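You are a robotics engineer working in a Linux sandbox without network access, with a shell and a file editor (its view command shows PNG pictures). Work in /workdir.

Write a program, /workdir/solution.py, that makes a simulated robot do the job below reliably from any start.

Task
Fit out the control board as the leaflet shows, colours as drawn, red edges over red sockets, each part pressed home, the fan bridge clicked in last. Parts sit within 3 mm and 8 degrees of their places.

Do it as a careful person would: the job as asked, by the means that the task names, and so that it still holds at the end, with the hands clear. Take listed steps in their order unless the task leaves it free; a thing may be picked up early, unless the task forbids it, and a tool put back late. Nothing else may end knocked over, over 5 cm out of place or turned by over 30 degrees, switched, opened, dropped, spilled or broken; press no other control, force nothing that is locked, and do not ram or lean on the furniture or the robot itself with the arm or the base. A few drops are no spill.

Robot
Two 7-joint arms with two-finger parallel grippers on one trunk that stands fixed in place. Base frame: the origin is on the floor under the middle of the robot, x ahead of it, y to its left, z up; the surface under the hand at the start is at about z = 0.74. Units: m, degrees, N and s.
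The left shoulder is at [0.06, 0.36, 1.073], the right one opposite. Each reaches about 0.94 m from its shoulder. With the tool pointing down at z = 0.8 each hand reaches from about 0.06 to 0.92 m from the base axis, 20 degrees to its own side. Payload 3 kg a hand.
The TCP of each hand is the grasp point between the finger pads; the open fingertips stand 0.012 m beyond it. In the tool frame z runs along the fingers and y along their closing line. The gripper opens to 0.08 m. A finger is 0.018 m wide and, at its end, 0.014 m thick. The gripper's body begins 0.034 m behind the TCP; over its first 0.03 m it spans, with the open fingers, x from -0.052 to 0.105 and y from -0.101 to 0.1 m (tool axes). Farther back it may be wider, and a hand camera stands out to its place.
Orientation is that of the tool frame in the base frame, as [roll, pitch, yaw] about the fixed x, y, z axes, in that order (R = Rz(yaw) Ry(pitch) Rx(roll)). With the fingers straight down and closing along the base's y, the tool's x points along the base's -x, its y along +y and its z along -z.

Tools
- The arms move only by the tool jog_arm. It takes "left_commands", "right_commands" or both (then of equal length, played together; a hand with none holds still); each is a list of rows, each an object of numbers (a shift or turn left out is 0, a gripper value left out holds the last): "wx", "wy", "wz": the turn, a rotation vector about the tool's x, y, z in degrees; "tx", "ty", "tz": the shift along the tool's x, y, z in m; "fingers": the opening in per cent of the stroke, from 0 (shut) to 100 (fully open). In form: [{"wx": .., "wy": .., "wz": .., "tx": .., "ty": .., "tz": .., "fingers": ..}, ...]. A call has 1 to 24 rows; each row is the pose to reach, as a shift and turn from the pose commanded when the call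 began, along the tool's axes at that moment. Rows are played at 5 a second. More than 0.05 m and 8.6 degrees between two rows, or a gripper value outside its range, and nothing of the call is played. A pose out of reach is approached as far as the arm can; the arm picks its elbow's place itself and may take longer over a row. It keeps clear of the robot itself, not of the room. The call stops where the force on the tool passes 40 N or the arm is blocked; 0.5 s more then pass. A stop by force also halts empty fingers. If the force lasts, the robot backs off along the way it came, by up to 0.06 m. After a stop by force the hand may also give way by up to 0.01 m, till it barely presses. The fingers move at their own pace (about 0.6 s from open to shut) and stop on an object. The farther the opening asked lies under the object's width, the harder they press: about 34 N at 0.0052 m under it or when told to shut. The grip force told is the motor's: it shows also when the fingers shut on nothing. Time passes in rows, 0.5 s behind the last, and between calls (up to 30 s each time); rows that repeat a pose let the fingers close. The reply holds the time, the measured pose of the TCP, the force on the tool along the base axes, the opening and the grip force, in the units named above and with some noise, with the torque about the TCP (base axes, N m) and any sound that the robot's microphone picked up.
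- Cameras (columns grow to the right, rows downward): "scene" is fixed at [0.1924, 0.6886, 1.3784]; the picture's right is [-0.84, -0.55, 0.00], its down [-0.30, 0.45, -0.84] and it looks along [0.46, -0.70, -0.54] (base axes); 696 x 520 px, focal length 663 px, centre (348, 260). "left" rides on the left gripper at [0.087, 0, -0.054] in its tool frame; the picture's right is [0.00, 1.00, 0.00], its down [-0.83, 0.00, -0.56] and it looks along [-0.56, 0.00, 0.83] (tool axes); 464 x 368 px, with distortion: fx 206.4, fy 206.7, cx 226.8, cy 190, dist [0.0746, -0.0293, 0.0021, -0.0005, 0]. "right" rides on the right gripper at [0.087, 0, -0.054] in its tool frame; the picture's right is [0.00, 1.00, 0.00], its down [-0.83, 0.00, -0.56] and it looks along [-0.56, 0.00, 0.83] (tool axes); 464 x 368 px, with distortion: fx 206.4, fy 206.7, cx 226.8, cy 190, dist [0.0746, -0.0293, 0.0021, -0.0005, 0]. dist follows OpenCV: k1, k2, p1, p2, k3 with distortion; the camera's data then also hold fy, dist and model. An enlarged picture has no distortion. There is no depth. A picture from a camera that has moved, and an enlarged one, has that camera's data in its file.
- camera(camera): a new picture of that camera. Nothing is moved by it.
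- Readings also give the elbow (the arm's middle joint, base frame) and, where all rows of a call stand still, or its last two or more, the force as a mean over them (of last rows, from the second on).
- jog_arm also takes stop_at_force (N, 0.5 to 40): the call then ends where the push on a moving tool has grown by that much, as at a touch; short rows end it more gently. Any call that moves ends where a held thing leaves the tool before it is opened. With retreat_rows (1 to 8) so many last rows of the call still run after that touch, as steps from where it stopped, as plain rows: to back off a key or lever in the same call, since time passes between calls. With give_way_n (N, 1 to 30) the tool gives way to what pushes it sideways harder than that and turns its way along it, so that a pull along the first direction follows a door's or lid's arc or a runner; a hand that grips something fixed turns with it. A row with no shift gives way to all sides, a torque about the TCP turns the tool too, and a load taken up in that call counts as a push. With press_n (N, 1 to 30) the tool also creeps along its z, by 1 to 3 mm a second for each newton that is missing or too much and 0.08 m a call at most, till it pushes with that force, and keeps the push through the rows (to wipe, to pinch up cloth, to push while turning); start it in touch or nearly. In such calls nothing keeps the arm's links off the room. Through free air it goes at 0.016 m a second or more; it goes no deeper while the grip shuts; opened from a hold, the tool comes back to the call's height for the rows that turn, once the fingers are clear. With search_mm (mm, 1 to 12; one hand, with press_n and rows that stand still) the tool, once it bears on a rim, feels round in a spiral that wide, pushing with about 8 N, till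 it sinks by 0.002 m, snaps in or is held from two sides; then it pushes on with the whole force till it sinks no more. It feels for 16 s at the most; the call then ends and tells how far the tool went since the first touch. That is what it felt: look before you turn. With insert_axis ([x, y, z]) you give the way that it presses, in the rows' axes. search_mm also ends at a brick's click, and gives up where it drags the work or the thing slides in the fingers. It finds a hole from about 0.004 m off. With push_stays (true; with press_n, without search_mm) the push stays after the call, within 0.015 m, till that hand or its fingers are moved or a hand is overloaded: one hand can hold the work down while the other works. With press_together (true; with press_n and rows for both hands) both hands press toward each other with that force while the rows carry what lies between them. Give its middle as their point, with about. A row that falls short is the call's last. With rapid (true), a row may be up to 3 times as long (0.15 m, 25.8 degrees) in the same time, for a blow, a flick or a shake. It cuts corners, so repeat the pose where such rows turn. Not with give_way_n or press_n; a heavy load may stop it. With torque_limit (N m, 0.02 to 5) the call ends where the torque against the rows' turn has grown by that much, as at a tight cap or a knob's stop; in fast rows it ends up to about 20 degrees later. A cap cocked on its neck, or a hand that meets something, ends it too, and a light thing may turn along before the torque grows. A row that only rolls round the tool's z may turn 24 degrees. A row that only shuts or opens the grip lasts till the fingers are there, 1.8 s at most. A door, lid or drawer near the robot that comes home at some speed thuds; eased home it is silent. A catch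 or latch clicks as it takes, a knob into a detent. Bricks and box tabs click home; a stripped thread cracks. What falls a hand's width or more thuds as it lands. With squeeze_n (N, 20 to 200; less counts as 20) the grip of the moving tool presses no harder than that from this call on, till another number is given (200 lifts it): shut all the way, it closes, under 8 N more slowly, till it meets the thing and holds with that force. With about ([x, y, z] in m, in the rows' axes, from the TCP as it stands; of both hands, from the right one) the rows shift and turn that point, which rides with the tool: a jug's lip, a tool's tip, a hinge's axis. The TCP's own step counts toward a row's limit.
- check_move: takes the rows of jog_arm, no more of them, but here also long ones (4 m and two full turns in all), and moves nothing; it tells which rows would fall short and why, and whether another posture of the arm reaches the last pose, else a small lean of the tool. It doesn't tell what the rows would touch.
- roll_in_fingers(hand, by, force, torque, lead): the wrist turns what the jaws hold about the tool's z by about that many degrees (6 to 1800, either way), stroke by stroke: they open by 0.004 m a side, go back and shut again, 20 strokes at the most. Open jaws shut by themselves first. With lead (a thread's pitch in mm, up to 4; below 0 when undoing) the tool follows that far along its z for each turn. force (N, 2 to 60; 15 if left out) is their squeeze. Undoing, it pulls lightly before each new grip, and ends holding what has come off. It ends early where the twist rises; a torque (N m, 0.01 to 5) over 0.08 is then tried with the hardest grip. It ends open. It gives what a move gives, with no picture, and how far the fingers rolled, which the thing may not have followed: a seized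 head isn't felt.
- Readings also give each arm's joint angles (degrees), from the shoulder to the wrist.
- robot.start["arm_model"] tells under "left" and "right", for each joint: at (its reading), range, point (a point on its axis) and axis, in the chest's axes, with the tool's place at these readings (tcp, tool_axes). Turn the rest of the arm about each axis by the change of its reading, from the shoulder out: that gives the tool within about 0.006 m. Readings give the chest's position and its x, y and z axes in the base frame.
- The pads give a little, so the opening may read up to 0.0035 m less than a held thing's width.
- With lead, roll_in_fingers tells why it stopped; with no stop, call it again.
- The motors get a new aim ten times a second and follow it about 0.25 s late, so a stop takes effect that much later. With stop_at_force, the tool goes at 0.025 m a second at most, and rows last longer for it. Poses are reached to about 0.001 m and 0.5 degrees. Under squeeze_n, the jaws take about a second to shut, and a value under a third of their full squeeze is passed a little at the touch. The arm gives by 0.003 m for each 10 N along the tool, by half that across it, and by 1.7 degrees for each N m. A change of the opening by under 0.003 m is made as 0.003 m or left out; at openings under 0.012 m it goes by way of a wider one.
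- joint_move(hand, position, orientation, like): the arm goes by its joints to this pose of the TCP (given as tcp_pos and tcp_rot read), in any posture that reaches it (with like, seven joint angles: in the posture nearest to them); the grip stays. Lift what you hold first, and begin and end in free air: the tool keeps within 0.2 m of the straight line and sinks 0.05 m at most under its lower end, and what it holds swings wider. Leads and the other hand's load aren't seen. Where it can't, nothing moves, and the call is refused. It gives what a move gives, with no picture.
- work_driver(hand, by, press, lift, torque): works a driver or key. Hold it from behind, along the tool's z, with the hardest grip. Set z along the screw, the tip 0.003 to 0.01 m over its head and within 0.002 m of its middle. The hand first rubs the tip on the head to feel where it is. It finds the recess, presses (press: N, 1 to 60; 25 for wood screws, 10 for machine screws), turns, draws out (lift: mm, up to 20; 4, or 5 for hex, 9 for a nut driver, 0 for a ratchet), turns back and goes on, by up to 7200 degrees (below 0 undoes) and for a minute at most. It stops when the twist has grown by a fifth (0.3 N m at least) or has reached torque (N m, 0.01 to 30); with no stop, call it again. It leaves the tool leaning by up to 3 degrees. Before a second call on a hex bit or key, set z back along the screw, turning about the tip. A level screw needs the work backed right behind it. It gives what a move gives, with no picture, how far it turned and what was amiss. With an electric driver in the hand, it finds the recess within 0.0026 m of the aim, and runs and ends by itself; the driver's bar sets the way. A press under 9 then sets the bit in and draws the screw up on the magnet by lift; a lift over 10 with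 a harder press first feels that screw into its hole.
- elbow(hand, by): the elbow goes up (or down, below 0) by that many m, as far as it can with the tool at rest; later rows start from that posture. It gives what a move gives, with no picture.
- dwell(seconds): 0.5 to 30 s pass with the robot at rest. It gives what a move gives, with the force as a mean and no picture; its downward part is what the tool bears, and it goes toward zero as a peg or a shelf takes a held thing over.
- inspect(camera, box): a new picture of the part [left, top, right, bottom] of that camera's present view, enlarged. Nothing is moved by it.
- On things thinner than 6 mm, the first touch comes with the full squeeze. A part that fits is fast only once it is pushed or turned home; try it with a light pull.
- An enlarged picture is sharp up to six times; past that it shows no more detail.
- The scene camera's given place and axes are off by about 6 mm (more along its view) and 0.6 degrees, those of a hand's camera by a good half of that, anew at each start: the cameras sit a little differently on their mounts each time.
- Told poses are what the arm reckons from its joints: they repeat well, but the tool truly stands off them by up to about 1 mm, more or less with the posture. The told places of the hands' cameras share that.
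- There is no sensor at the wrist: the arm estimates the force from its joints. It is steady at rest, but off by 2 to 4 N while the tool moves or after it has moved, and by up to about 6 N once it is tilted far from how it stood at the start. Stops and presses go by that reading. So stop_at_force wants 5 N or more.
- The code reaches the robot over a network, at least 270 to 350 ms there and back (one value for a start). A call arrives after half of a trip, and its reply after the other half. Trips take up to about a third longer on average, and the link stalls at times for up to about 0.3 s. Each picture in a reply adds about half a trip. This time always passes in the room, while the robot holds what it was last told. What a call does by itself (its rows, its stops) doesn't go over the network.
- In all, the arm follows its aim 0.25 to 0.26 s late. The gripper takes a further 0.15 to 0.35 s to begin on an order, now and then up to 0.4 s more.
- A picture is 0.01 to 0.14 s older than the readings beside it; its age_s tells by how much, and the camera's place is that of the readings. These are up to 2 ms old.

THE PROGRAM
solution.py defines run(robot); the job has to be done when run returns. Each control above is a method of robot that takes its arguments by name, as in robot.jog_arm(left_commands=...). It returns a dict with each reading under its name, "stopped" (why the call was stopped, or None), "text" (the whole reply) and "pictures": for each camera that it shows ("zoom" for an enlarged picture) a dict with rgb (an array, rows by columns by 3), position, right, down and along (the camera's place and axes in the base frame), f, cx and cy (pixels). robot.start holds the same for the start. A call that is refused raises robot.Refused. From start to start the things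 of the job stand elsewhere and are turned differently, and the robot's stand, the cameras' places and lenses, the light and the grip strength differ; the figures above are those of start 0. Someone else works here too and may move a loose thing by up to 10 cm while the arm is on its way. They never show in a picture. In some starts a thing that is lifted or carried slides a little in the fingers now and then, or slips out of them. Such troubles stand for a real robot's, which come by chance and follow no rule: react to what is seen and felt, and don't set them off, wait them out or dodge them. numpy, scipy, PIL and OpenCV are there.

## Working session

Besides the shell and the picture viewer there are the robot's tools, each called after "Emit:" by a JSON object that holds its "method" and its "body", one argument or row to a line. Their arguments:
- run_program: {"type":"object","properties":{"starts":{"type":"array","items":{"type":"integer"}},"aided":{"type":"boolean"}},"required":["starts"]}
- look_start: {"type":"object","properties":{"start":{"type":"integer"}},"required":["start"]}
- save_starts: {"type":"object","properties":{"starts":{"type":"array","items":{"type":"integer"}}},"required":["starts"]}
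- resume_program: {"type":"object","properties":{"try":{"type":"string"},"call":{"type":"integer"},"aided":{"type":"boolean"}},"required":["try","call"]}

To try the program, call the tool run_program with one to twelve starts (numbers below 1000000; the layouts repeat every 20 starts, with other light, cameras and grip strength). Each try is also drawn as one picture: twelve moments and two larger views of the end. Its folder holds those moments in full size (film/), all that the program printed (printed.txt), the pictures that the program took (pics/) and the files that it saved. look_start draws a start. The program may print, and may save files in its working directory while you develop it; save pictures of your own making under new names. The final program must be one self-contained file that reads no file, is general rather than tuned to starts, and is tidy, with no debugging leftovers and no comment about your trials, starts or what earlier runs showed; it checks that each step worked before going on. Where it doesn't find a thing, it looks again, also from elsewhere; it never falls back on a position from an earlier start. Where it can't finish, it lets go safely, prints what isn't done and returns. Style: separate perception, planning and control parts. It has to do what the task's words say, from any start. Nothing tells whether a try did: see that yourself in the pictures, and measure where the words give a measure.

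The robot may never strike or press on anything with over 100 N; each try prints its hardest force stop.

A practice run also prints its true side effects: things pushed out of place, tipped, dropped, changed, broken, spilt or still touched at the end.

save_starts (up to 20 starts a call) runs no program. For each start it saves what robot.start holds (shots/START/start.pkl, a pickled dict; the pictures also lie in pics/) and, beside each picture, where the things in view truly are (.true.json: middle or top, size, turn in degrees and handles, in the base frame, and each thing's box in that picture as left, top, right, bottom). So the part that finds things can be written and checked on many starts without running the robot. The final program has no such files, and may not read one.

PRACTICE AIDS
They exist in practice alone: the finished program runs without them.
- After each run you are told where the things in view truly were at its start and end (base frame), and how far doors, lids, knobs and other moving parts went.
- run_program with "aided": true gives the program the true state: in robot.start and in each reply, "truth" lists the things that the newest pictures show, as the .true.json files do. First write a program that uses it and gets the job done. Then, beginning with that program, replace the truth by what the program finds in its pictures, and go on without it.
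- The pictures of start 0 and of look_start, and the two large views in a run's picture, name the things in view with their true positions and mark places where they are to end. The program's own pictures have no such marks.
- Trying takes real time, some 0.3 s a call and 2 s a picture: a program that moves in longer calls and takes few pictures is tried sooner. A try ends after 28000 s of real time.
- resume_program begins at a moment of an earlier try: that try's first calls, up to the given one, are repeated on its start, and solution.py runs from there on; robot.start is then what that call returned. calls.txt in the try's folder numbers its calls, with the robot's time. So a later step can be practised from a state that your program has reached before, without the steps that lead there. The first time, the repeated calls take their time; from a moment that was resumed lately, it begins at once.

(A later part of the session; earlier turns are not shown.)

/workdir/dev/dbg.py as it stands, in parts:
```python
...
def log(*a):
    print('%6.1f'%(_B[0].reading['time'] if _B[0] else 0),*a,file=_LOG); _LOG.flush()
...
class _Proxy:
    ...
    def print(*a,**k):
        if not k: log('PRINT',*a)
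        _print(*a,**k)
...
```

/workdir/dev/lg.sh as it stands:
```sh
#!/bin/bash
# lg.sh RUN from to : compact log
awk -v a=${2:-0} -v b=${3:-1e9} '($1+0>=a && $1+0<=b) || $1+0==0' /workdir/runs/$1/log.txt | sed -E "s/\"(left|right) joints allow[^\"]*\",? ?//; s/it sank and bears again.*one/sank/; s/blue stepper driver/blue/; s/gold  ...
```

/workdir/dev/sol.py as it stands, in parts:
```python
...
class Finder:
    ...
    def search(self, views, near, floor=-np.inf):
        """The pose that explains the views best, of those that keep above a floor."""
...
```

Emit:
{"method": "run_program", "body": {
  "starts": [60,42,43,45,46,47,48,49,52,55,61,71],
  "aided": true
}}

```text
start 60: the program ran to its end; ended at 1716 s after 760 calls; force stops 0; side effects: none; picture: runs/029_start60/film.png
truly, at the start (base frame, m): stepper driver middle [0.81, 0.308, 0.749], turned 140.0 degrees; terminal plug middle [0.711, 0.244, 0.751], turned 55.0 degrees; relay middle [0.71, 0.125, 0.762], turned -131.0 degrees; stepper driver middle [0.508, 0.162, 0.749], turned -142.0 degrees; terminal plug middle [0.538, -0.042, 0.747], turned -77.0 degrees; stepper driver middle [0.587, 0.025, 0.749], turned -85.0 degrees; blade fuse middle [0.57, -0.216, 0.756], turned -86.0 degrees; stepper driver middle [0.738, -0.17, 0.752], turned -94.0 degrees; firmware stick middle [0.578, -0.319, 0.766], turned -86.0 degrees; radio module middle [0.674, -0.393, 0.75], turned -67.0 degrees; blade fuse middle [0.63, -0.263, 0.756], turned -86.0 degrees; fan bridge middle [0.808, -0.375, 0.763], turned -89.0 degrees; parts holder middle [0.602, -0.265, 0.748], turned -86.0 degrees; parts holder middle [0.665, 0.168, 0.746], turned -88.0 degrees
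truly, at the end (base frame, m): stepper driver middle [0.876, 0.178, 0.753], turned 88.0 degrees; terminal plug middle [0.711, 0.244, 0.751], turned 55.0 degrees; relay middle [0.71, 0.125, 0.762], turned -131.0 degrees; stepper driver middle [0.725, -0.002, 0.771], turned -90.0 degrees; terminal plug middle [0.538, -0.042, 0.747], turned -77.0 degrees; stepper driver middle [0.725, -0.034, 0.771], turned -90.0 degrees; blade fuse middle [0.57, -0.216, 0.756], turned -86.0 degrees; stepper driver middle [0.725, -0.098, 0.771], turned -90.0 degrees; firmware stick middle [0.578, -0.319, 0.766], turned -86.0 degrees; radio module middle [0.674, -0.393, 0.75], turned -67.0 degrees; blade fuse middle [0.63, -0.263, 0.756], turned -86.0 degrees; fan bridge middle [0.808, -0.375, 0.763], turned -89.0 degrees; parts holder middle [0.602, -0.265, 0.748], turned -86.0 degrees
Trouble: the gold stepper driver slipped out of the fingers.
Trouble: no gold stepper driver is within reach.
Trouble: no gold stepper driver is within reach.
Trouble: no gold stepper driver is within reach.
Trouble: no gold stepper driver is within reach.
Trouble: no gold stepper driver is within reach.
Trouble: no gold stepper driver is within reach.
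Trouble: no gold stepper driver is within reach.
Trouble: no gold stepper driver is within reach.
Trouble: no gold stepper driver is within reach.
Trouble: no gold stepper driver is within reach.
Trouble: no gold stepper driver is within reach.
Trouble: no gold stepper driver is within reach.
Trouble: no gold stepper driver is within reach.
Stopped: the gold stepper driver could not be fitted
Not fitted: gold stepper driver, radio module, relay, terminal plug, terminal plug, yellow fuse, red fuse, firmware stick, fan bridge

start 42: the program ran to its end; ended at 1316 s after 638 calls; force stops 0; side effects: none; picture: runs/029_start42/film.png
truly, at the start (base frame, m): stepper driver middle [0.474, 0.074, 0.749], turned -102.0 degrees; terminal plug middle [0.717, 0.179, 0.747], turned -19.0 degrees; relay middle [0.472, -0.133, 0.748], turned 44.0 degrees; stepper driver middle [0.738, 0.04, 0.749], turned -114.0 degrees; terminal plug middle [0.765, 0.158, 0.747], turned 42.0 degrees; stepper driver middle [0.762, -0.16, 0.749], turned -42.0 degrees; blade fuse middle [0.55, -0.359, 0.756], turned -118.0 degrees; stepper driver middle [0.565, -0.474, 0.753], turned 130.0 degrees; firmware stick middle [0.502, -0.45, 0.766], turned -118.0 degrees; radio module middle [0.604, -0.029, 0.753], turned -132.0 degrees; blade fuse middle [0.575, -0.431, 0.756], turned -118.0 degrees; fan bridge middle [0.762, -0.45, 0.763], turned 82.0 degrees; parts holder middle [0.551, -0.418, 0.748], turned -118.0 degrees; parts holder middle [0.615, 0.085, 0.746], turned -90.0 degrees; leaflet middle [0.903, -0.117, 0.873], turned -87.0 degrees
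truly, at the end (base frame, m): stepper driver middle [0.675, -0.166, 0.771], turned -90.0 degrees; terminal plug middle [0.583, -0.074, 0.77], turned -90.0 degrees; relay middle [0.632, -0.088, 0.775], turned 90.0 degrees; stepper driver middle [0.675, -0.198, 0.771], turned -90.0 degrees; terminal plug middle [0.583, -0.112, 0.77], turned -90.0 degrees; stepper driver middle [0.675, -0.134, 0.771], turned -90.0 degrees; blade fuse middle [0.586, -0.192, 0.77], turned -90.0 degrees; stepper driver middle [0.675, -0.102, 0.771], turned -90.0 degrees; firmware stick middle [0.605, -0.231, 0.781], turned -90.0 degrees; radio module middle [0.631, -0.19, 0.769], turned -90.0 degrees; blade fuse middle [0.586, -0.154, 0.77], turned -90.0 degrees; fan bridge middle [0.675, -0.15, 0.781], turned 90.0 degrees; parts holder middle [0.551, -0.418, 0.748], turned -118.0 degrees; folded teal t-shirt middle [0.643, 0.538, 0.769], turned -89.0 degrees; folded teal t-shirt middle [0.65, 0.541, 0.749], turned -91.0 degrees
Trouble: the blue stepper driver slipped out of the fingers.
Trouble: the blue stepper driver slipped out of the fingers.
Trouble: the fan bridge is no longer where it was.
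All parts are fitted.

start 43: the program ran to its end; ended at 923 s after 475 calls; force stops 0; side effects: none; picture: runs/029_start43/film.png
truly, at the start (base frame, m): stepper driver middle [0.72, -0.076, 0.752], turned 0.0 degrees; terminal plug middle [0.482, -0.118, 0.747], turned 91.0 degrees; relay middle [0.468, -0.074, 0.748], turned 85.0 degrees; stepper driver middle [0.745, 0.242, 0.749], turned -51.0 degrees; terminal plug middle [0.746, 0.06, 0.747], turned 68.0 degrees; stepper driver middle [0.468, -0.025, 0.749], turned 62.0 degrees; blade fuse middle [0.583, -0.283, 0.756], turned -96.0 degrees; stepper driver middle [0.49, -0.377, 0.749], turned -49.0 degrees; firmware stick middle [0.573, -0.386, 0.766], turned -96.0 degrees; radio module middle [0.583, -0.46, 0.75], turned 64.0 degrees; blade fuse middle [0.634, -0.34, 0.756], turned -96.0 degrees; fan bridge middle [0.727, -0.413, 0.763], turned 82.0 degrees; parts holder middle [0.615, 0.185, 0.746], turned -90.0 degrees; parts holder middle [0.606, -0.337, 0.748], turned -96.0 degrees; leaflet middle [0.886, 0.039, 0.873], turned -89.0 degrees
truly, at the end (base frame, m): stepper driver middle [0.675, -0.066, 0.771], turned -90.0 degrees; terminal plug middle [0.583, 0.026, 0.77], turned -90.0 degrees; relay middle [0.633, 0.012, 0.776], turned 90.0 degrees; stepper driver middle [0.675, -0.098, 0.771], turned -90.0 degrees; terminal plug middle [0.582, -0.012, 0.77], turned -89.0 degrees; stepper driver middle [0.675, -0.034, 0.771], turned -90.0 degrees; blade fuse middle [0.586, -0.092, 0.77], turned -90.0 degrees; stepper driver middle [0.675, -0.002, 0.771], turned -90.0 degrees; firmware stick middle [0.605, -0.131, 0.78], turned -90.0 degrees; radio module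 middle [0.631, -0.09, 0.769], turned -90.0 degrees; blade fuse middle [0.586, -0.053, 0.77], turned -89.0 degrees; fan bridge middle [0.675, -0.05, 0.781], turned 90.0 degrees; parts holder middle [0.606, -0.337, 0.748], turned -96.0 degrees; parts holder middle [0.615, 0.185, 0.746], turned -90.0 degrees
All parts are fitted.

start 45: the program ran to its end; ended at 1343 s after 623 calls; force stops 0; side effects: none; picture: runs/029_start45/film.png
truly, at the start (base frame, m): stepper driver middle [0.442, 0.191, 0.749], turned 51.0 degrees; terminal plug middle [0.751, 0.216, 0.747], turned 9.0 degrees; relay middle [0.67, 0.294, 0.748], turned -7.0 degrees; stepper driver middle [0.509, 0.071, 0.751], turned 90.0 degrees; terminal plug middle [0.445, 0.135, 0.747], turned 81.0 degrees; stepper driver middle [0.449, 0.313, 0.749], turned 159.0 degrees; blade fuse middle [0.46, -0.192, 0.756], turned -115.0 degrees; stepper driver middle [0.387, 0.035, 0.749], turned 143.0 degrees; firmware stick middle [0.416, -0.286, 0.766], turned -115.0 degrees; radio module middle [0.681, -0.025, 0.75], turned -78.0 degrees; blade fuse middle [0.489, -0.262, 0.756], turned -115.0 degrees; fan bridge middle [0.683, -0.35, 0.763], turned 140.0 degrees; parts holder middle [0.565, 0.185, 0.746], turned -90.0 degrees; parts holder middle [0.463, -0.251, 0.748], turned -115.0 degrees; leaflet middle [0.83, -0.041, 0.873], turned -96.0 degrees
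truly, at the end (base frame, m): stepper driver middle [0.625, -0.066, 0.771], turned -90.0 degrees; terminal plug middle [0.533, 0.026, 0.77], turned -90.0 degrees; relay middle [0.583, 0.012, 0.775], turned 90.0 degrees; stepper driver middle [0.625, -0.002, 0.772], turned -90.0 degrees; terminal plug middle [0.532, -0.012, 0.77], turned -89.0 degrees; stepper driver middle [0.625, -0.034, 0.771], turned -91.0 degrees; blade fuse middle [0.536, -0.092, 0.77], turned -90.0 degrees; stepper driver middle [0.625, -0.098, 0.771], turned -90.0 degrees; firmware stick middle [0.555, -0.131, 0.781], turned -89.0 degrees; radio module middle [0.581, -0.09, 0.769], turned -90.0 degrees; blade fuse middle [0.536, -0.054, 0.77], turned -90.0 degrees; fan bridge middle [0.625, -0.05, 0.781], turned -90.0 degrees; parts holder middle [0.464, -0.251, 0.748], turned -115.0 degrees; parts holder middle [0.565, 0.185, 0.746], turned -90.0 degrees; folded teal t-shirt middle [0.593, 0.638, 0.769], turned -89.0 degrees; folded teal t-shirt middle [0.6, 0.641, 0.749], turned -91.0 degrees
Trouble: the blue stepper driver slipped out of the fingers.
Trouble: the blue stepper driver is no longer where it was.
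Trouble: the blue stepper driver has shifted in the fingers.
Trouble: the blue stepper driver did not click home.
Trouble: the blue stepper driver has shifted in the fingers.
Trouble: the gold stepper driver has shifted in the fingers.
Trouble: the gold stepper driver did not click home.
Trouble: the radio module slipped out of the fingers.
All parts are fitted.

start 46: the program ran to its end; ended at 1070 s after 522 calls; force stops 0; side effects: none; picture: runs/029_start46/film.png
truly, at the start (base frame, m): stepper driver middle [0.588, 0.158, 0.751], turned 91.0 degrees; terminal plug middle [0.653, 0.048, 0.747], turned -28.0 degrees; relay middle [0.436, -0.15, 0.748], turned 91.0 degrees; stepper driver middle [0.655, 0.163, 0.749], turned 24.0 degrees; terminal plug middle [0.467, -0.103, 0.747], turned -126.0 degrees; stepper driver middle [0.681, -0.125, 0.749], turned -120.0 degrees; blade fuse middle [0.492, -0.354, 0.756], turned -94.0 degrees; stepper driver middle [0.417, -0.242, 0.749], turned -38.0 degrees; firmware stick middle [0.485, -0.458, 0.766], turned -94.0 degrees; radio module middle [0.399, -0.403, 0.75], turned -128.0 degrees; blade fuse middle [0.545, -0.41, 0.756], turned -94.0 degrees; fan bridge middle [0.645, -0.435, 0.763], turned -100.0 degrees; parts holder middle [0.517, -0.408, 0.748], turned -94.0 degrees; parts holder middle [0.533, 0.069, 0.746], turned -89.0 degrees
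truly, at the end (base frame, m): stepper driver middle [0.625, -0.166, 0.771], turned -90.0 degrees; terminal plug middle [0.533, -0.074, 0.77], turned -90.0 degrees; relay middle [0.583, -0.088, 0.775], turned 90.0 degrees; stepper driver middle [0.625, -0.102, 0.771], turned -90.0 degrees; terminal plug middle [0.533, -0.112, 0.77], turned -89.0 degrees; stepper driver middle [0.625, -0.198, 0.771], turned -90.0 degrees; blade fuse middle [0.536, -0.192, 0.77], turned -90.0 degrees; stepper driver middle [0.625, -0.134, 0.771], turned -90.0 degrees; firmware stick middle [0.555, -0.231, 0.781], turned -90.0 degrees; radio module middle [0.581, -0.19, 0.769], turned -90.0 degrees; blade fuse middle [0.536, -0.154, 0.77], turned -90.0 degrees; fan bridge middle [0.625, -0.15, 0.781], turned -90.0 degrees; parts holder middle [0.516, -0.408, 0.748], turned -94.0 degrees
Trouble: the blue stepper driver is no longer where it was.
All parts are fitted.

start 47: the program ran to its end; ended at 1270 s after 625 calls; force stops 0; side effects: none; picture: runs/029_start47/film.png
truly, at the start (base frame, m): stepper driver middle [0.527, 0.196, 0.749], turned -75.0 degrees; terminal plug middle [0.384, -0.222, 0.747], turned -173.0 degrees; relay middle [0.325, -0.187, 0.748], turned -135.0 degrees; stepper driver middle [0.351, -0.092, 0.749], turned 167.0 degrees; terminal plug middle [0.604, 0.111, 0.747], turned -56.0 degrees; stepper driver middle [0.351, -0.023, 0.749], turned -101.0 degrees; blade fuse middle [0.387, -0.333, 0.756], turned -90.0 degrees; stepper driver middle [0.476, -0.47, 0.749], turned 5.0 degrees; firmware stick middle [0.387, -0.437, 0.766], turned -90.0 degrees; radio module middle [0.342, -0.258, 0.75], turned 104.0 degrees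; blade fuse middle [0.443, -0.385, 0.756], turned -90.0 degrees; fan bridge middle [0.541, -0.352, 0.763], turned 82.0 degrees; leaflet middle [0.743, -0.172, 0.873], turned -77.0 degrees; parts holder middle [0.465, 0.085, 0.746], turned -90.0 degrees; parts holder middle [0.415, -0.385, 0.748], turned -90.0 degrees
truly, at the end (base frame, m): stepper driver middle [0.525, -0.166, 0.771], turned -90.0 degrees; terminal plug middle [0.433, -0.074, 0.77], turned -90.0 degrees; relay middle [0.483, -0.087, 0.775], turned -90.0 degrees; stepper driver middle [0.525, -0.198, 0.771], turned -89.0 degrees; terminal plug middle [0.432, -0.112, 0.77], turned -90.0 degrees; stepper driver middle [0.525, -0.102, 0.771], turned -90.0 degrees; blade fuse middle [0.436, -0.192, 0.77], turned -90.0 degrees; stepper driver middle [0.525, -0.134, 0.771], turned -90.0 degrees; firmware stick middle [0.455, -0.231, 0.781], turned -90.0 degrees; radio module middle [0.481, -0.19, 0.77], turned -90.0 degrees; blade fuse middle [0.436, -0.154, 0.77], turned -91.0 degrees; fan bridge middle [0.525, -0.15, 0.781], turned 90.0 degrees; parts holder middle [0.415, -0.385, 0.748], turned -90.0 degrees; parts holder middle [0.465, 0.085, 0.746], turned -90.0 degrees
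Trouble: the blue stepper driver has shifted in the fingers.
Trouble: the gold stepper driver slipped out of the fingers.
Trouble: the relay slipped out of the fingers.
Trouble: the relay has shifted in the fingers.
All parts are fitted.

start 48: the program ran to its end; ended at 1093 s after 562 calls; force stops 0; side effects: none; picture: runs/029_start48/film.png
truly, at the start (base frame, m): stepper driver middle [0.385, 0.13, 0.749], turned 4.0 degrees; terminal plug middle [0.658, 0.158, 0.747], turned -19.0 degrees; relay middle [0.443, -0.015, 0.748], turned 160.0 degrees; stepper driver middle [0.473, 0.04, 0.749], turned 10.0 degrees; terminal plug middle [0.709, 0.257, 0.747], turned -177.0 degrees; stepper driver middle [0.462, 0.164, 0.749], turned 150.0 degrees; blade fuse middle [0.401, -0.211, 0.756], turned -75.0 degrees; stepper driver middle [0.567, -0.478, 0.749], turned 165.0 degrees; firmware stick middle [0.428, -0.312, 0.766], turned -75.0 degrees; radio module middle [0.436, -0.13, 0.75], turned 163.0 degrees; blade fuse middle [0.469, -0.247, 0.756], turned -75.0 degrees; fan bridge middle [0.692, -0.382, 0.763], turned 2.0 degrees; parts holder middle [0.565, 0.185, 0.746], turned -90.0 degrees; parts holder middle [0.441, -0.254, 0.748], turned -75.0 degrees; leaflet middle [0.805, -0.059, 0.873], turned -83.0 degrees
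truly, at the end (base frame, m): stepper driver middle [0.625, -0.066, 0.771], turned -90.0 degrees; terminal plug middle [0.532, -0.012, 0.77], turned -90.0 degrees; relay middle [0.583, 0.012, 0.775], turned 90.0 degrees; stepper driver middle [0.625, -0.034, 0.771], turned -90.0 degrees; terminal plug middle [0.533, 0.026, 0.77], turned -90.0 degrees; stepper driver middle [0.625, -0.098, 0.773], turned -90.0 degrees; blade fuse middle [0.536, -0.092, 0.77], turned -90.0 degrees; stepper driver middle [0.625, -0.002, 0.771], turned -90.0 degrees; firmware stick middle [0.555, -0.131, 0.781], turned -90.0 degrees; radio module middle [0.581, -0.09, 0.769], turned -90.0 degrees; blade fuse middle [0.536, -0.054, 0.77], turned -90.0 degrees; fan bridge middle [0.625, -0.05, 0.781], turned 90.0 degrees; parts holder middle [0.441, -0.254, 0.748], turned -75.0 degrees; parts holder middle [0.565, 0.185, 0.746], turned -90.0 degrees; folded teal t-shirt middle [0.593, 0.638, 0.769], turned -89.0 degrees; folded teal t-shirt middle [0.6, 0.641, 0.749], turned -91.0 degrees
Trouble: the terminal plug has shifted in the fingers.
Trouble: the terminal plug slipped out of the fingers.
All parts are fitted.

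start 49: the program ran to its end; ended at 1158 s after 526 calls; force stops 0; side effects: none; picture: runs/029_start49/film.png
truly, at the start (base frame, m): stepper driver middle [0.767, 0.101, 0.749], turned 51.0 degrees; terminal plug middle [0.609, 0.098, 0.749], turned 85.0 degrees; relay middle [0.507, -0.144, 0.748], turned 92.0 degrees; stepper driver middle [0.481, 0.21, 0.749], turned 147.0 degrees; terminal plug middle [0.667, 0.205, 0.751], turned 70.0 degrees; stepper driver middle [0.548, -0.03, 0.749], turned -166.0 degrees; blade fuse middle [0.63, -0.283, 0.756], turned -90.0 degrees; stepper driver middle [0.684, -0.211, 0.749], turned -52.0 degrees; firmware stick middle [0.63, -0.387, 0.766], turned -90.0 degrees; radio module middle [0.696, 0.121, 0.75], turned 160.0 degrees; blade fuse middle [0.686, -0.336, 0.756], turned -90.0 degrees; fan bridge middle [0.846, -0.269, 0.763], turned -1.0 degrees; parts holder middle [0.605, 0.187, 0.746], turned -101.0 degrees; parts holder middle [0.658, -0.335, 0.748], turned -90.0 degrees
truly, at the end (base frame, m): stepper driver middle [0.725, -0.066, 0.772], turned -90.0 degrees; terminal plug middle [0.632, -0.012, 0.77], turned -91.0 degrees; relay middle [0.683, 0.012, 0.775], turned 90.0 degrees; stepper driver middle [0.725, -0.098, 0.771], turned -90.0 degrees; terminal plug middle [0.633, 0.026, 0.77], turned -90.0 degrees; stepper driver middle [0.725, -0.034, 0.771], turned -89.0 degrees; blade fuse middle [0.636, -0.092, 0.77], turned -89.0 degrees; stepper driver middle [0.725, -0.002, 0.771], turned -90.0 degrees; firmware stick middle [0.655, -0.131, 0.781], turned -89.0 degrees; radio module middle [0.681, -0.09, 0.769], turned -90.0 degrees; blade fuse middle [0.636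, -0.054, 0.77], turned -90.0 degrees; fan bridge middle [0.725, -0.05, 0.781], turned 90.0 degrees; parts holder middle [0.658, -0.335, 0.748], turned -90.0 degrees; parts holder middle [0.605, 0.187, 0.746], turned -101.0 degrees
Trouble: the gold stepper driver did not click home.
Trouble: the relay has shifted in the fingers.
All parts are fitted.

start 52: the program ran to its end; ended at 1194 s after 577 calls; force stops 0; side effects: none; picture: runs/029_start52/film.png
truly, at the start (base frame, m): stepper driver middle [0.488, 0.131, 0.749], turned 75.0 degrees; terminal plug middle [0.431, -0.058, 0.747], turned 30.0 degrees; relay middle [0.702, 0.31, 0.751], turned 71.0 degrees; stepper driver middle [0.703, 0.101, 0.749], turned -159.0 degrees; terminal plug middle [0.492, 0.036, 0.747], turned -8.0 degrees; stepper driver middle [0.482, -0.174, 0.749], turned 67.0 degrees; blade fuse middle [0.525, -0.24, 0.756], turned -90.0 degrees; stepper driver middle [0.517, -0.458, 0.749], turned -118.0 degrees; firmware stick middle [0.524, -0.344, 0.766], turned -90.0 degrees; radio module middle [0.481, -0.097, 0.75], turned 17.0 degrees; blade fuse middle [0.58, -0.293, 0.756], turned -90.0 degrees; fan bridge middle [0.673, -0.312, 0.763], turned -80.0 degrees; parts holder middle [0.651, 0.223, 0.746], turned -93.0 degrees; parts holder middle [0.552, -0.293, 0.748], turned -90.0 degrees; leaflet middle [0.907, -0.035, 0.873], turned -72.0 degrees
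truly, at the end (base frame, m): stepper driver middle [0.675, -0.066, 0.771], turned -90.0 degrees; terminal plug middle [0.583, -0.012, 0.77], turned -90.0 degrees; relay middle [0.633, 0.012, 0.775], turned 90.0 degrees; stepper driver middle [0.675, -0.034, 0.771], turned -90.0 degrees; terminal plug middle [0.583, 0.026, 0.77], turned -90.0 degrees; stepper driver middle [0.675, -0.002, 0.771], turned -90.0 degrees; blade fuse middle [0.586, -0.092, 0.77], turned -89.0 degrees; stepper driver middle [0.675, -0.098, 0.771], turned -90.0 degrees; firmware stick middle [0.605, -0.131, 0.781], turned -90.0 degrees; radio module middle [0.631, -0.09, 0.769], turned -90.0 degrees; blade fuse middle [0.586, -0.054, 0.77], turned -90.0 degrees; fan bridge middle [0.675, -0.05, 0.781], turned -90.0 degrees; parts holder middle [0.552, -0.293, 0.748], turned -90.0 degrees; folded teal t-shirt middle [0.644, 0.638, 0.769], turned -89.0 degrees; parts holder middle [0.651, 0.223, 0.746], turned -93.0 degrees
Trouble: the blue stepper driver has shifted in the fingers.
Trouble: the fan bridge slipped out of the fingers.
Trouble: the fan bridge slipped out of the fingers.
All parts are fitted.

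start 55: the program ran to its end; ended at 1348 s after 680 calls; force stops 0; side effects: none; picture: runs/029_start55/film.png
truly, at the start (base frame, m): stepper driver middle [0.522, -0.014, 0.749], turned 119.0 degrees; terminal plug middle [0.466, -0.087, 0.747], turned -89.0 degrees; relay middle [0.765, 0.049, 0.748], turned -124.0 degrees; stepper driver middle [0.497, 0.037, 0.749], turned 125.0 degrees; terminal plug middle [0.766, -0.025, 0.747], turned -158.0 degrees; stepper driver middle [0.507, 0.159, 0.749], turned -157.0 degrees; blade fuse middle [0.509, -0.27, 0.756], turned -95.0 degrees; stepper driver middle [0.706, -0.271, 0.749], turned 30.0 degrees; firmware stick middle [0.499, -0.374, 0.766], turned -95.0 degrees; radio module middle [0.686, -0.329, 0.75], turned 90.0 degrees; blade fuse middle [0.559, -0.327, 0.756], turned -95.0 degrees; fan bridge middle [0.886, -0.339, 0.763], turned -14.0 degrees; parts holder middle [0.531, -0.325, 0.748], turned -95.0 degrees; parts holder middle [0.615, 0.185, 0.746], turned -90.0 degrees
truly, at the end (base frame, m): stepper driver middle [0.675, -0.066, 0.771], turned -90.0 degrees; terminal plug middle [0.583, 0.026, 0.77], turned -90.0 degrees; relay middle [0.633, 0.012, 0.775], turned 90.0 degrees; stepper driver middle [0.675, -0.034, 0.771], turned -90.0 degrees; terminal plug middle [0.583, -0.012, 0.77], turned -90.0 degrees; stepper driver middle [0.675, -0.098, 0.772], turned -90.0 degrees; blade fuse middle [0.586, -0.092, 0.77], turned -90.0 degrees; stepper driver middle [0.675, -0.002, 0.771], turned -90.0 degrees; firmware stick middle [0.605, -0.131, 0.781], turned -90.0 degrees; radio module middle [0.631, -0.09, 0.769], turned -90.0 degrees; blade fuse middle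 [0.586, -0.054, 0.77], turned -90.0 degrees; fan bridge middle [0.675, -0.05, 0.781], turned -90.0 degrees; parts holder middle [0.531, -0.325, 0.748], turned -96.0 degrees; parts holder middle [0.615, 0.185, 0.746], turned -90.0 degrees
Trouble: the firmware stick slipped out of the fingers.
Trouble: the firmware stick does not show between the fingers.
Trouble: the firmware stick does not show between the fingers.
Trouble: the firmware stick does not show between the fingers.
Trouble: the firmware stick does not show between the fingers.
All parts are fitted.

start 61: the program ran to its end; ended at 1121 s after 543 calls; force stops 0; side effects: none; picture: runs/029_start61/film.png
truly, at the start (base frame, m): stepper driver middle [0.334, 0.055, 0.749], turned 124.0 degrees; terminal plug middle [0.618, 0.158, 0.747], turned -36.0 degrees; relay middle [0.689, 0.341, 0.748], turned 33.0 degrees; stepper driver middle [0.475, 0.177, 0.753], turned 169.0 degrees; terminal plug middle [0.417, -0.044, 0.747], turned -38.0 degrees; stepper driver middle [0.641, 0.104, 0.749], turned -106.0 degrees; blade fuse middle [0.369, -0.25, 0.756], turned -67.0 degrees; stepper driver middle [0.409, -0.137, 0.749], turned -156.0 degrees; firmware stick middle [0.411, -0.345, 0.766], turned -67.0 degrees; radio module middle [0.46, -0.338, 0.754], turned -67.0 degrees; blade fuse middle [0.441, -0.275, 0.756], turned -67.0 degrees; fan bridge middle [0.746, -0.242, 0.763], turned 159.0 degrees; parts holder middle [0.416, -0.286, 0.748], turned -67.0 degrees; parts holder middle [0.503, 0.202, 0.746], turned -94.0 degrees; leaflet middle [0.779, 0.061, 0.873], turned -89.0 degrees
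truly, at the end (base frame, m): stepper driver middle [0.575, -0.066, 0.771], turned -90.0 degrees; terminal plug middle [0.483, -0.012, 0.77], turned -90.0 degrees; relay middle [0.533, 0.012, 0.775], turned 90.0 degrees; stepper driver middle [0.575, -0.034, 0.771], turned -90.0 degrees; terminal plug middle [0.483, 0.026, 0.77], turned -90.0 degrees; stepper driver middle [0.575, -0.098, 0.771], turned -90.0 degrees; blade fuse middle [0.486, -0.092, 0.77], turned -89.0 degrees; stepper driver middle [0.575, -0.002, 0.771], turned -90.0 degrees; firmware stick middle [0.505, -0.131, 0.781], turned -91.0 degrees; radio module middle [0.531, -0.09, 0.769], turned -90.0 degrees; blade fuse middle [0.486, -0.054, 0.77], turned -90.0 degrees; fan bridge middle [0.575, -0.05, 0.781], turned -90.0 degrees; parts holder middle [0.416, -0.286, 0.748], turned -67.0 degrees; parts holder middle [0.503, 0.202, 0.746], turned -94.0 degrees; folded teal t-shirt middle [0.544, 0.638, 0.769], turned -89.0 degrees
All parts are fitted.

start 71: the program ran to its end; ended at 1516 s after 733 calls; force stops 0; side effects: cb terminal1 on the floor; picture: runs/029_start71/film.png
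truly, at the start (base frame, m): stepper driver middle [0.523, -0.046, 0.749], turned -61.0 degrees; terminal plug middle [0.458, 0.047, 0.747], turned -138.0 degrees; relay middle [0.735, -0.004, 0.748], turned 178.0 degrees; stepper driver middle [0.592, 0.158, 0.753], turned 137.0 degrees; terminal plug middle [0.495, 0.147, 0.747], turned -142.0 degrees; stepper driver middle [0.657, 0.111, 0.749], turned -27.0 degrees; blade fuse middle [0.487, -0.199, 0.756], turned -112.0 degrees; stepper driver middle [0.636, -0.437, 0.749], turned -35.0 degrees; firmware stick middle [0.448, -0.295, 0.766], turned -112.0 degrees; radio module middle [0.488, -0.088, 0.75], turned -154.0 degrees; blade fuse middle [0.52, -0.268, 0.756], turned -112.0 degrees; fan bridge middle [0.656, -0.28, 0.763], turned -100.0 degrees; parts holder middle [0.494, -0.257, 0.748], turned -112.0 degrees; parts holder middle [0.636, 0.232, 0.746], turned -87.0 degrees; leaflet middle [0.873, -0.081, 0.873], turned -87.0 degrees
truly, at the end (base frame, m): stepper driver middle [0.675, -0.066, 0.771], turned -91.0 degrees; terminal plug middle [0.582, 0.026, 0.77], turned -90.0 degrees; relay middle [0.633, 0.012, 0.775], turned 90.0 degrees; stepper driver middle [0.675, -0.098, 0.771], turned -90.0 degrees; terminal plug middle [0.33, -0.08, 0.008], turned 35.0 degrees; stepper driver middle [0.675, -0.034, 0.771], turned -90.0 degrees; blade fuse middle [0.487, -0.199, 0.756], turned -112.0 degrees; stepper driver middle [0.675, -0.002, 0.771], turned -90.0 degrees; firmware stick middle [0.448, -0.295, 0.766], turned -112.0 degrees; radio module middle [0.631, -0.09, 0.769], turned -90.0 degrees; blade fuse middle [0.52, -0.268, 0.756], turned -112.0 degrees; fan bridge middle [0.656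, -0.28, 0.763], turned -100.0 degrees; parts holder middle [0.494, -0.257, 0.748], turned -112.0 degrees; parts holder middle [0.635, 0.232, 0.746], turned -87.0 degrees; folded teal t-shirt middle [0.643, 0.638, 0.769], turned -89.0 degrees
Trouble: the gold stepper driver slipped out of the fingers.
Trouble: the relay has shifted in the fingers.
Trouble: the terminal plug has shifted in the fingers.
Trouble: the terminal plug slipped out of the fingers.
Trouble: no terminal plug is within reach.
Trouble: no terminal plug is within reach.
Trouble: no terminal plug is within reach.
Trouble: no terminal plug is within reach.
Trouble: no terminal plug is within reach.
Trouble: no terminal plug is within reach.
Trouble: no terminal plug is within reach.
Trouble: no terminal plug is within reach.
Trouble: no terminal plug is within reach.
Trouble: no terminal plug is within reach.
Trouble: no terminal plug is within reach.
Trouble: no terminal plug is within reach.
Stopped: the terminal plug could not be fitted
Not fitted: terminal plug, yellow fuse, red fuse, firmware stick, fan bridge
```

```bash
cd /workdir; grep -n "SLIP" runs/029_start*/log.txt | sed 's/runs\/029_start//; s/\/log.txt:[0-9]*:/ /'; echo; t=$(grep SLIP runs/029_start60/log.txt | head -1 | awk '{print int($1)}'); dev/lg.sh 029_start60 $((t-70)) $((t+160)) 170; awk -v t=$t '$1>t-40 && $1<t+3' runs/029_start60/carry.txt
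```

```text
42  287.8   SLIP at [-161.   43.  111.]
42  602.9   SLIP at [-175.   41.  120.]
45  318.2   SLIP at [-157.   41.  107.]
45  838.5   SLIP at [40. -4. 66.]
47  545.7   SLIP at [-197.   39.   70.]
47  823.3   SLIP at [-62.  -3.  78.]
48  738.7   SLIP at [-176.   38.   90.]
52 1045.6   SLIP at [262.  16.  85.]
52 1107.2   SLIP at [129. -99. 112.]
55 1010.9   SLIP at [203. -83. 104.]
60  749.6   SLIP at [-352.  113.   56.]
71  500.4   SLIP at [-187.   37.   71.]
71  974.9   SLIP at [-37. -51. 120.]

 686.1   closed right 0.011 35.8 [-0.1, -2.9, -1.1]
 694.2   hand OK o044 s0.70 c0.76 [-0.  -0.4 -0.2] [-1.2  0.1  0. ] T err [-1.1  1.4  0.2] tilt 59/58
 694.2 SEAT right 3
 707.3   hand OK o045 s0.74 c0.81 [ 0.   0.2 -0.1] [0.4 0.4 0. ] T err [-0.5  1.1 -0.8] tilt 2/1
 707.3   board o046_board [-0.6  0.6  0.3] [-0.  -0.   0.1] s0.69
 720.1   press CLICK 25 ['search_mm'] [-0.2  0.9 -0.2] [-0.3  0.1  0.1] 0.011
 723.8   conf OK o047 s0.79 c0.85 [ 0.3  0.2 -0.9] [ 1.1 -0.3 -0.3] T err [-0.8  1.1 -0.6] tilt 0/1
 723.8 PICK gold left w23.0 lean1 own105 m-0.08 at [ 6.2  0.  -4.7] close [0. 1. 0.]
 736.6   conf OK o048 s0.89 c0.91 [-0.9 -0.   0.2] [ 0.4 -0.3 -0.3] T err [-1.2  0.7 -1. ] tilt 106/106
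 741.9   closed left 0.0223 35.9 [0.3, 0.2, 1.0]
 745.1   hand OK o049 s0.85 c0.92 [0.5 0.1 0.5] [-0.1 -0.6  0.1] T err [-1.4  0.5 -0.2] tilt 106/107
 745.1 PASS left top w12.8 tip11.0 close[0. 1. 0.] m0.72 z0.81
 749.6    swing left False 34 [  3.  37.   2. 110.  -1.  32. -34.] stopped (left hand): the held thing left the tool; the commanded pose is now the measured one
 749.6   SLIP at [-352.  113.   56.]
 749.6 PRINT Trouble: the gold slipped out of the fingers.
 749.6 SURVEY 1
 798.7   identify o050_id None None None
 811.0   identify o051_id None None None
 811.0 surveyed; missing ['gold'] holders 2 leaflet [-37. 109.   0.]
 811.0 PRINT Trouble: no gold is within reach.
 811.0 SURVEY 2
 868.8   identify o052_id None None None
 882.9   identify o053_id None None None
 882.9 surveyed; missing ['gold'] holders 2 leaflet [-37. 107.   0.]
 882.9 PRINT Trouble: no gold is within reach.
 882.9 SURVEY 3
 749.6 left [-352.  113.   56.] 18 mm 0 deg 4.5 s
```

```bash
cd /workdir; t=$(grep SLIP runs/029_start71/log.txt | tail -1 | awk '{print int($1)}'); dev/lg.sh 029_start71 $((t-70)) $((t+20)) 170; awk -v t=$t '$1>t-60 && $1<t+3' runs/029_start71/carry.txt
```

```text
 906.8   press CLICK 25 ['search_mm'] [ 1.3 -0.3 -0.8] [-0.7 -1.2 -0. ] 0.0145
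 910.0   conf OK o075 s0.90 c0.95 [-0.1  0.1  0.2] [ 1.  -0.4 -0.1] T err [0.2 2.2 0.2] tilt 1/1
 910.0 PICK terminal plug left w15.6 lean0 own90 m-0.07 at [ 0.   4.6 -3. ] close [1. 0. 0.]
 915.7   conf OK o076 s0.94 c0.80 [ 0.5 -0.3 -0. ] [ 0.3 -0.   0. ] T err [-0.4  2.4 -0. ] tilt 90/90
 920.9   closed left 0.0149 28.9 [1.3, -0.7, -1.3]
 924.1   hand OK o077 s0.85 c0.60 [-0.2 -0.  -0.3] [ 0.1 -0.3 -0.3] T err [-1.   2.1  0.2] tilt 90/90
 924.1 PASS left top w15.6 tip8.8 close[1. 0. 0.] m0.58 z0.81
 932.5   hand OK o078 s0.85 c0.78 [ 0.  -3.3 -3.1] [ 2.5  0.3 -0. ] T err [-0.2  1.3  0.2] tilt 47/48
 932.5 PRINT Trouble: the terminal plug has shifted in the fingers.
 932.5 PASS left top w15.6 tip11.8 close[1. 0. 0.] m0.31 z0.82
 938.8   hand OK o079 s0.83 c0.76 [0. 0. 0.] [ 0.1  0.1 -0. ] T err [-0.2  1.9 -0.2] tilt 46/46
 948.1   conf OK o080 s0.94 c0.93 [ 1.3  0.  -0.7] [ 0.3 -0.2 -0.3] T err [ 1.1  2.1 -0.7] tilt 46/46
 953.9   closed right 0.0145 29.0 [0.2, -4.0, 0.3]
 963.0   hand OK o081 s0.93 c0.94 [-0.   0.4 -0.7] [ 0.6 -0.2  0.2] T err [ 0.4  1.  -0.4] tilt 46/47
 963.0 SEAT right 7
 974.9    swing right False 2 [  23.   30.   12.  109.   -8.   41. -141.] stopped (right hand): the held thing left the tool; the commanded pose is now the measured one
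 974.9   SLIP at [-37. -51. 120.]
 974.9 PRINT Trouble: the terminal plug slipped out of the fingers.
 974.9 SURVEY 2
 974.9    swing ['heard: thud']
 927.2 left [-192. -102.   56.] 34 mm 0 deg 3.1 s
 929.7 left [-196.   37.   50.] 139 mm 40 deg 2.5 s
 932.5 left [-193.   40.   73.] 23 mm 109 deg 2.8 s
 937.1 left [-196.   39.   70.] 2 mm 20 deg 4.6 s
 938.8 left [-197.   39.   76.] 6 mm 20 deg 1.7 s
 965.5 right [-172.  -49.   84.] 90 mm 0 deg 2.5 s
 967.8 right [-139.  -50.   94.] 35 mm 69 deg 2.3 s
 970.1 right [-104.  -51.  102.] 35 mm 68 deg 2.3 s
 972.3 right [-70. -51. 112.] 36 mm 67 deg 2.2 s
 974.9 right [-37. -51. 120.] 34 mm 67 deg 2.6 s
```

```bash
cd /workdir; cat > dev/slips.py <<'E'
import re,glob,sys
for f in sorted(sum([glob.glob(f'runs/{r}_start*/log.txt') for r in sys.argv[1:]],[])):
    L=open(f).read().split('\n')
    try: C=open(f.replace('log.txt','carry.txt')).read().split('\n')
    except: C=[]
    for i,l in enumerate(L):
        if 'SLIP at' in l:
            t=float(l.split()[0]); p=[float(x) for x in re.search(r'\[(.*)\]',l).group(1).split()]
            kind=re.search(r'Trouble: the (.*) slipped',L[i+1]); kind=kind.group(1) if kind else '?'
            prev=[m for m in L[:i] if re.search(r'PICK|PASS|SEAT|PUT',m)][-1].split()
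            tc=float([m for m in L[:i] if 'closed' in m][-1].split()[0]); wc=[m for m in L[:i] if 'closed' in m][-1].split()[3]
            nxt=next((m for m in L[i:] if 'identify' in m and kind in m),None)
            q=[float(x) for x in re.search(r'\[(.*?)\]',nxt).group(1).split()] if nxt else None
            d='%4.0f mm %s'%(((p[0]-q[0])**2+(p[1]-q[1])**2)**.5,[round(q[0]-p[0]),round(q[1]-p[1])]) if q else 'lost'
            c=[m for m in C if m and abs(float(m.split()[0])-t)<0.2]
            print(f[5:16],'%-14s'%kind[:14],prev[1],'+%4.1fs'%(t-tc),wc,p,d,'|',c[0].split(']')[1] if c else '')
E
python dev/slips.py 016 017 018 019 020 021 029
```

```text
017_start10 ?              SEAT +13.9s 0.0208 [-62.0, -2.0, 79.0] lost | 
017_start10 ?              PICK + 2.9s 0.0408 [366.0, 91.0, 87.0] lost | 
017_start13 ?              PASS +14.2s 0.0213 [-180.0, 4.0, 118.0] lost |  34 mm 34 deg 2.4 s
017_start15 ?              SEAT + 4.9s 0.017 [248.0, 45.0, 71.0] lost |  30 mm 23 deg 2.3 s
017_start18 ?              PASS + 8.1s 0.0221 [-222.0, -102.0, 54.0] lost |  0 mm 0 deg 1.0 s
017_start18 ?              SEAT + 6.3s 0.0403 [247.0, 29.0, 87.0] lost |  129 mm 0 deg 3.4 s
017_start3/ ?              SEAT +17.5s 0.0112 [-65.0, 36.0, 112.0] lost |  23 mm 37 deg 1.9 s
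017_start3/ ?              SEAT + 6.3s 0.017 [408.0, -50.0, 64.0] lost |  0 mm 0 deg 3.4 s
017_start3/ ?              SEAT +11.3s 0.0143 [-197.0, 1.0, 113.0] lost |  5 mm 7 deg 2.2 s
020_start23 relay          PASS +17.7s 0.0211 [-191.0, 39.0, 80.0]  156 mm [-144, 59] |  29 mm 29 deg 2.3 s
020_start23 fan bridge     PICK + 9.6s 0.0408 [362.0, 92.0, 85.0]    6 mm [0, -6] | 
020_start25 radio module   SEAT +15.8s 0.0151 [39.0, -5.0, 68.0]   47 mm [44, 16] | 
020_start25 fan bridge     PICK + 2.7s 0.0408 [300.0, 100.0, 87.0]    1 mm [1, -1] | 
020_start28 firmware stick PICK + 2.7s 0.0165 [262.0, -156.0, 78.0]    1 mm [1, 1] | 
020_start28 fan bridge     PICK + 9.8s 0.0409 [331.0, 110.0, 87.0]    4 mm [-4, 2] | 
021_start30 blue stepper d PASS +10.6s 0.0223 [-194.0, 37.0, 73.0]   35 mm [25, 24] |  23 mm 41 deg 2.8 s
021_start36 terminal plug  PASS + 5.6s 0.0147 [-285.0, 96.0, 57.0]   22 mm [3, -22] |  17 mm 0 deg 2.9 s
021_start37 gold stepper d PICK + 2.7s 0.0222 [-172.0, 73.0, 58.0]   53 mm [-49, 19] | 
021_start37 relay          SEAT +14.6s 0.021 [-70.0, -1.0, 121.0]   60 mm [-55, -25] |  112 mm 94 deg 6.2 s
021_start37 terminal plug  PASS +14.6s 0.0145 [-182.0, 40.0, 90.0]   64 mm [21, 60] |  140 mm 28 deg 2.4 s
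021_start41 terminal plug  SEAT +21.4s 0.0144 [-77.0, -59.0, 119.0]   49 mm [-12, -47] |  43 mm 1 deg 1.4 s
029_start42 blue stepper d SEAT +12.8s 0.011 [-161.0, 43.0, 111.0]   13 mm [-12, 4] |  43 mm 13 deg 4.7 s
029_start42 blue stepper d SEAT +14.2s 0.011 [-175.0, 41.0, 120.0]  191 mm [-189, 30] |  1 mm 0 deg 1.0 s
029_start45 blue stepper d SEAT +10.0s 0.0122 [-157.0, 41.0, 107.0]   35 mm [25, -24] |  48 mm 14 deg 2.4 s
029_start45 radio module   SEAT +10.8s 0.0147 [40.0, -4.0, 66.0]    6 mm [0, 6] | 
029_start47 gold stepper d PASS + 7.3s 0.0221 [-197.0, 39.0, 70.0]   57 mm [-24, 52] |  20 mm 0 deg 1.6 s
029_start47 relay          SEAT +17.3s 0.0211 [-62.0, -3.0, 78.0]   23 mm [-15, 18] | 
029_start48 terminal plug  PASS + 2.9s 0.0143 [-176.0, 38.0, 90.0]   71 mm [48, 52] | 
029_start52 fan bridge     SEAT + 7.5s 0.0407 [262.0, 16.0, 85.0]   14 mm [0, 14] |  23 mm 0 deg 4.5 s
029_start52 fan bridge     SEAT + 9.8s 0.0407 [129.0, -99.0, 112.0]   19 mm [-18, -7] |  135 mm 5 deg 1.9 s
029_start55 firmware stick SEAT + 9.5s 0.0163 [203.0, -83.0, 104.0]   32 mm [24, -21] |  125 mm 3 deg 1.7 s
029_start60 gold stepper d PASS + 7.7s 0.0223 [-352.0, 113.0, 56.0] lost |  18 mm 0 deg 4.5 s
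029_start71 gold stepper d PASS +15.7s 0.0224 [-187.0, 37.0, 71.0]  104 mm [-26, 101] |  2 mm 10 deg 1.5 s
029_start71 terminal plug  SEAT +21.0s 0.0145 [-37.0, -51.0, 120.0] lost |  34 mm 67 deg 2.6 s
```

```bash
cd /workdir && wc -l src/*.py && ls dev runs | head -150 && cat dev/build.sh
```

```text
   106 src/00_head.py
    98 src/10_shape.py
   158 src/12_things.py
   224 src/20_view.py
    57 src/22_fit.py
   140 src/24_search.py
   177 src/26_layout.py
    60 src/30_scene.py
   193 src/32_eyes.py
    80 src/40_arm.py
   169 src/42_room.py
   416 src/44_plan.py
   115 src/50_body.py
   185 src/52_scout.py
   293 src/54_fitter.py
  2471 total
dev:
a1.py
a14.py
a2.py
board_fit.pkl
build.sh
calib0.pkl
calib1.pkl
ck.py
dbg.py
dv.py
e1.py
e2.py
e3.py
e4.py
e5.py
e6.py
ident.pkl
lg.sh
m2.py
m_board.py
m_board2.py
m_pad.py
m_parts.py
metro.py
o12.txt
parts.pkl
resume.txt
slips.py
sol.py
t1.py
t10.py
t11.py
t12.py
t13.py
t14.py
t15.py
t16.py
t17.py
t18.py
t19.py
t2.py
t20.py
t21.py
t22.py
t23.py
t24.py
t25.py
t26.py
t27.py
t28.py
t29.py
t3.py
t30.py
t31.py
t32.py
t33.py
t34.py
t35.py
t36.py
t37.py
t38.py
t39.py
t4.py
t5.py
t6.py
t7.py
t8.py
t9.py
tile.py
x1.py
x2.py
x3.py
x40.py
xbase.py
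xr.py

runs:
002_start0
003_start0
004_start0
005_start1
006_start0
006_start10
006_start2
006_start3
006_start4
006_start5
006_start6
006_start7
006_start8
006_start9
007_start4
008_start11
008_start12
008_start13
008_start14
008_start15
008_start16
008_start17
008_start18
008_start19
009_start0
010_start0
010_start4
010_start7
011_start0
011_start4
012_start0
012_start4
013_start4
014_start4
015_start0
015_start4
015_start5
015_start8
016_start12
016_start4
016_start5
016_start7
016_start8
016_start9
017_start10
017_start13
017_start14
017_start15
017_start16
017_start17
017_start18
017_start19
017_start2
017_start3
017_start6
018_start10
019_start13
020_start20
020_start21
020_start22
020_start23
020_start24
020_start25
020_start27
020_start28
020_start29
020_start31
020_start32
020_start35
021_start26
021_start30
021_start33
#!/bin/bash
# builds dev/sol.py from src/*; with an argument also writes solution.py (plus optional extra dev file)
cd /workdir; cat src/*.py > dev/sol.py
if [ "$1" = final ]; then cp dev/sol.py solution.py; elif [ -n "$1" ]; then cat dev/sol.py "$@" > solution.py; fi
```

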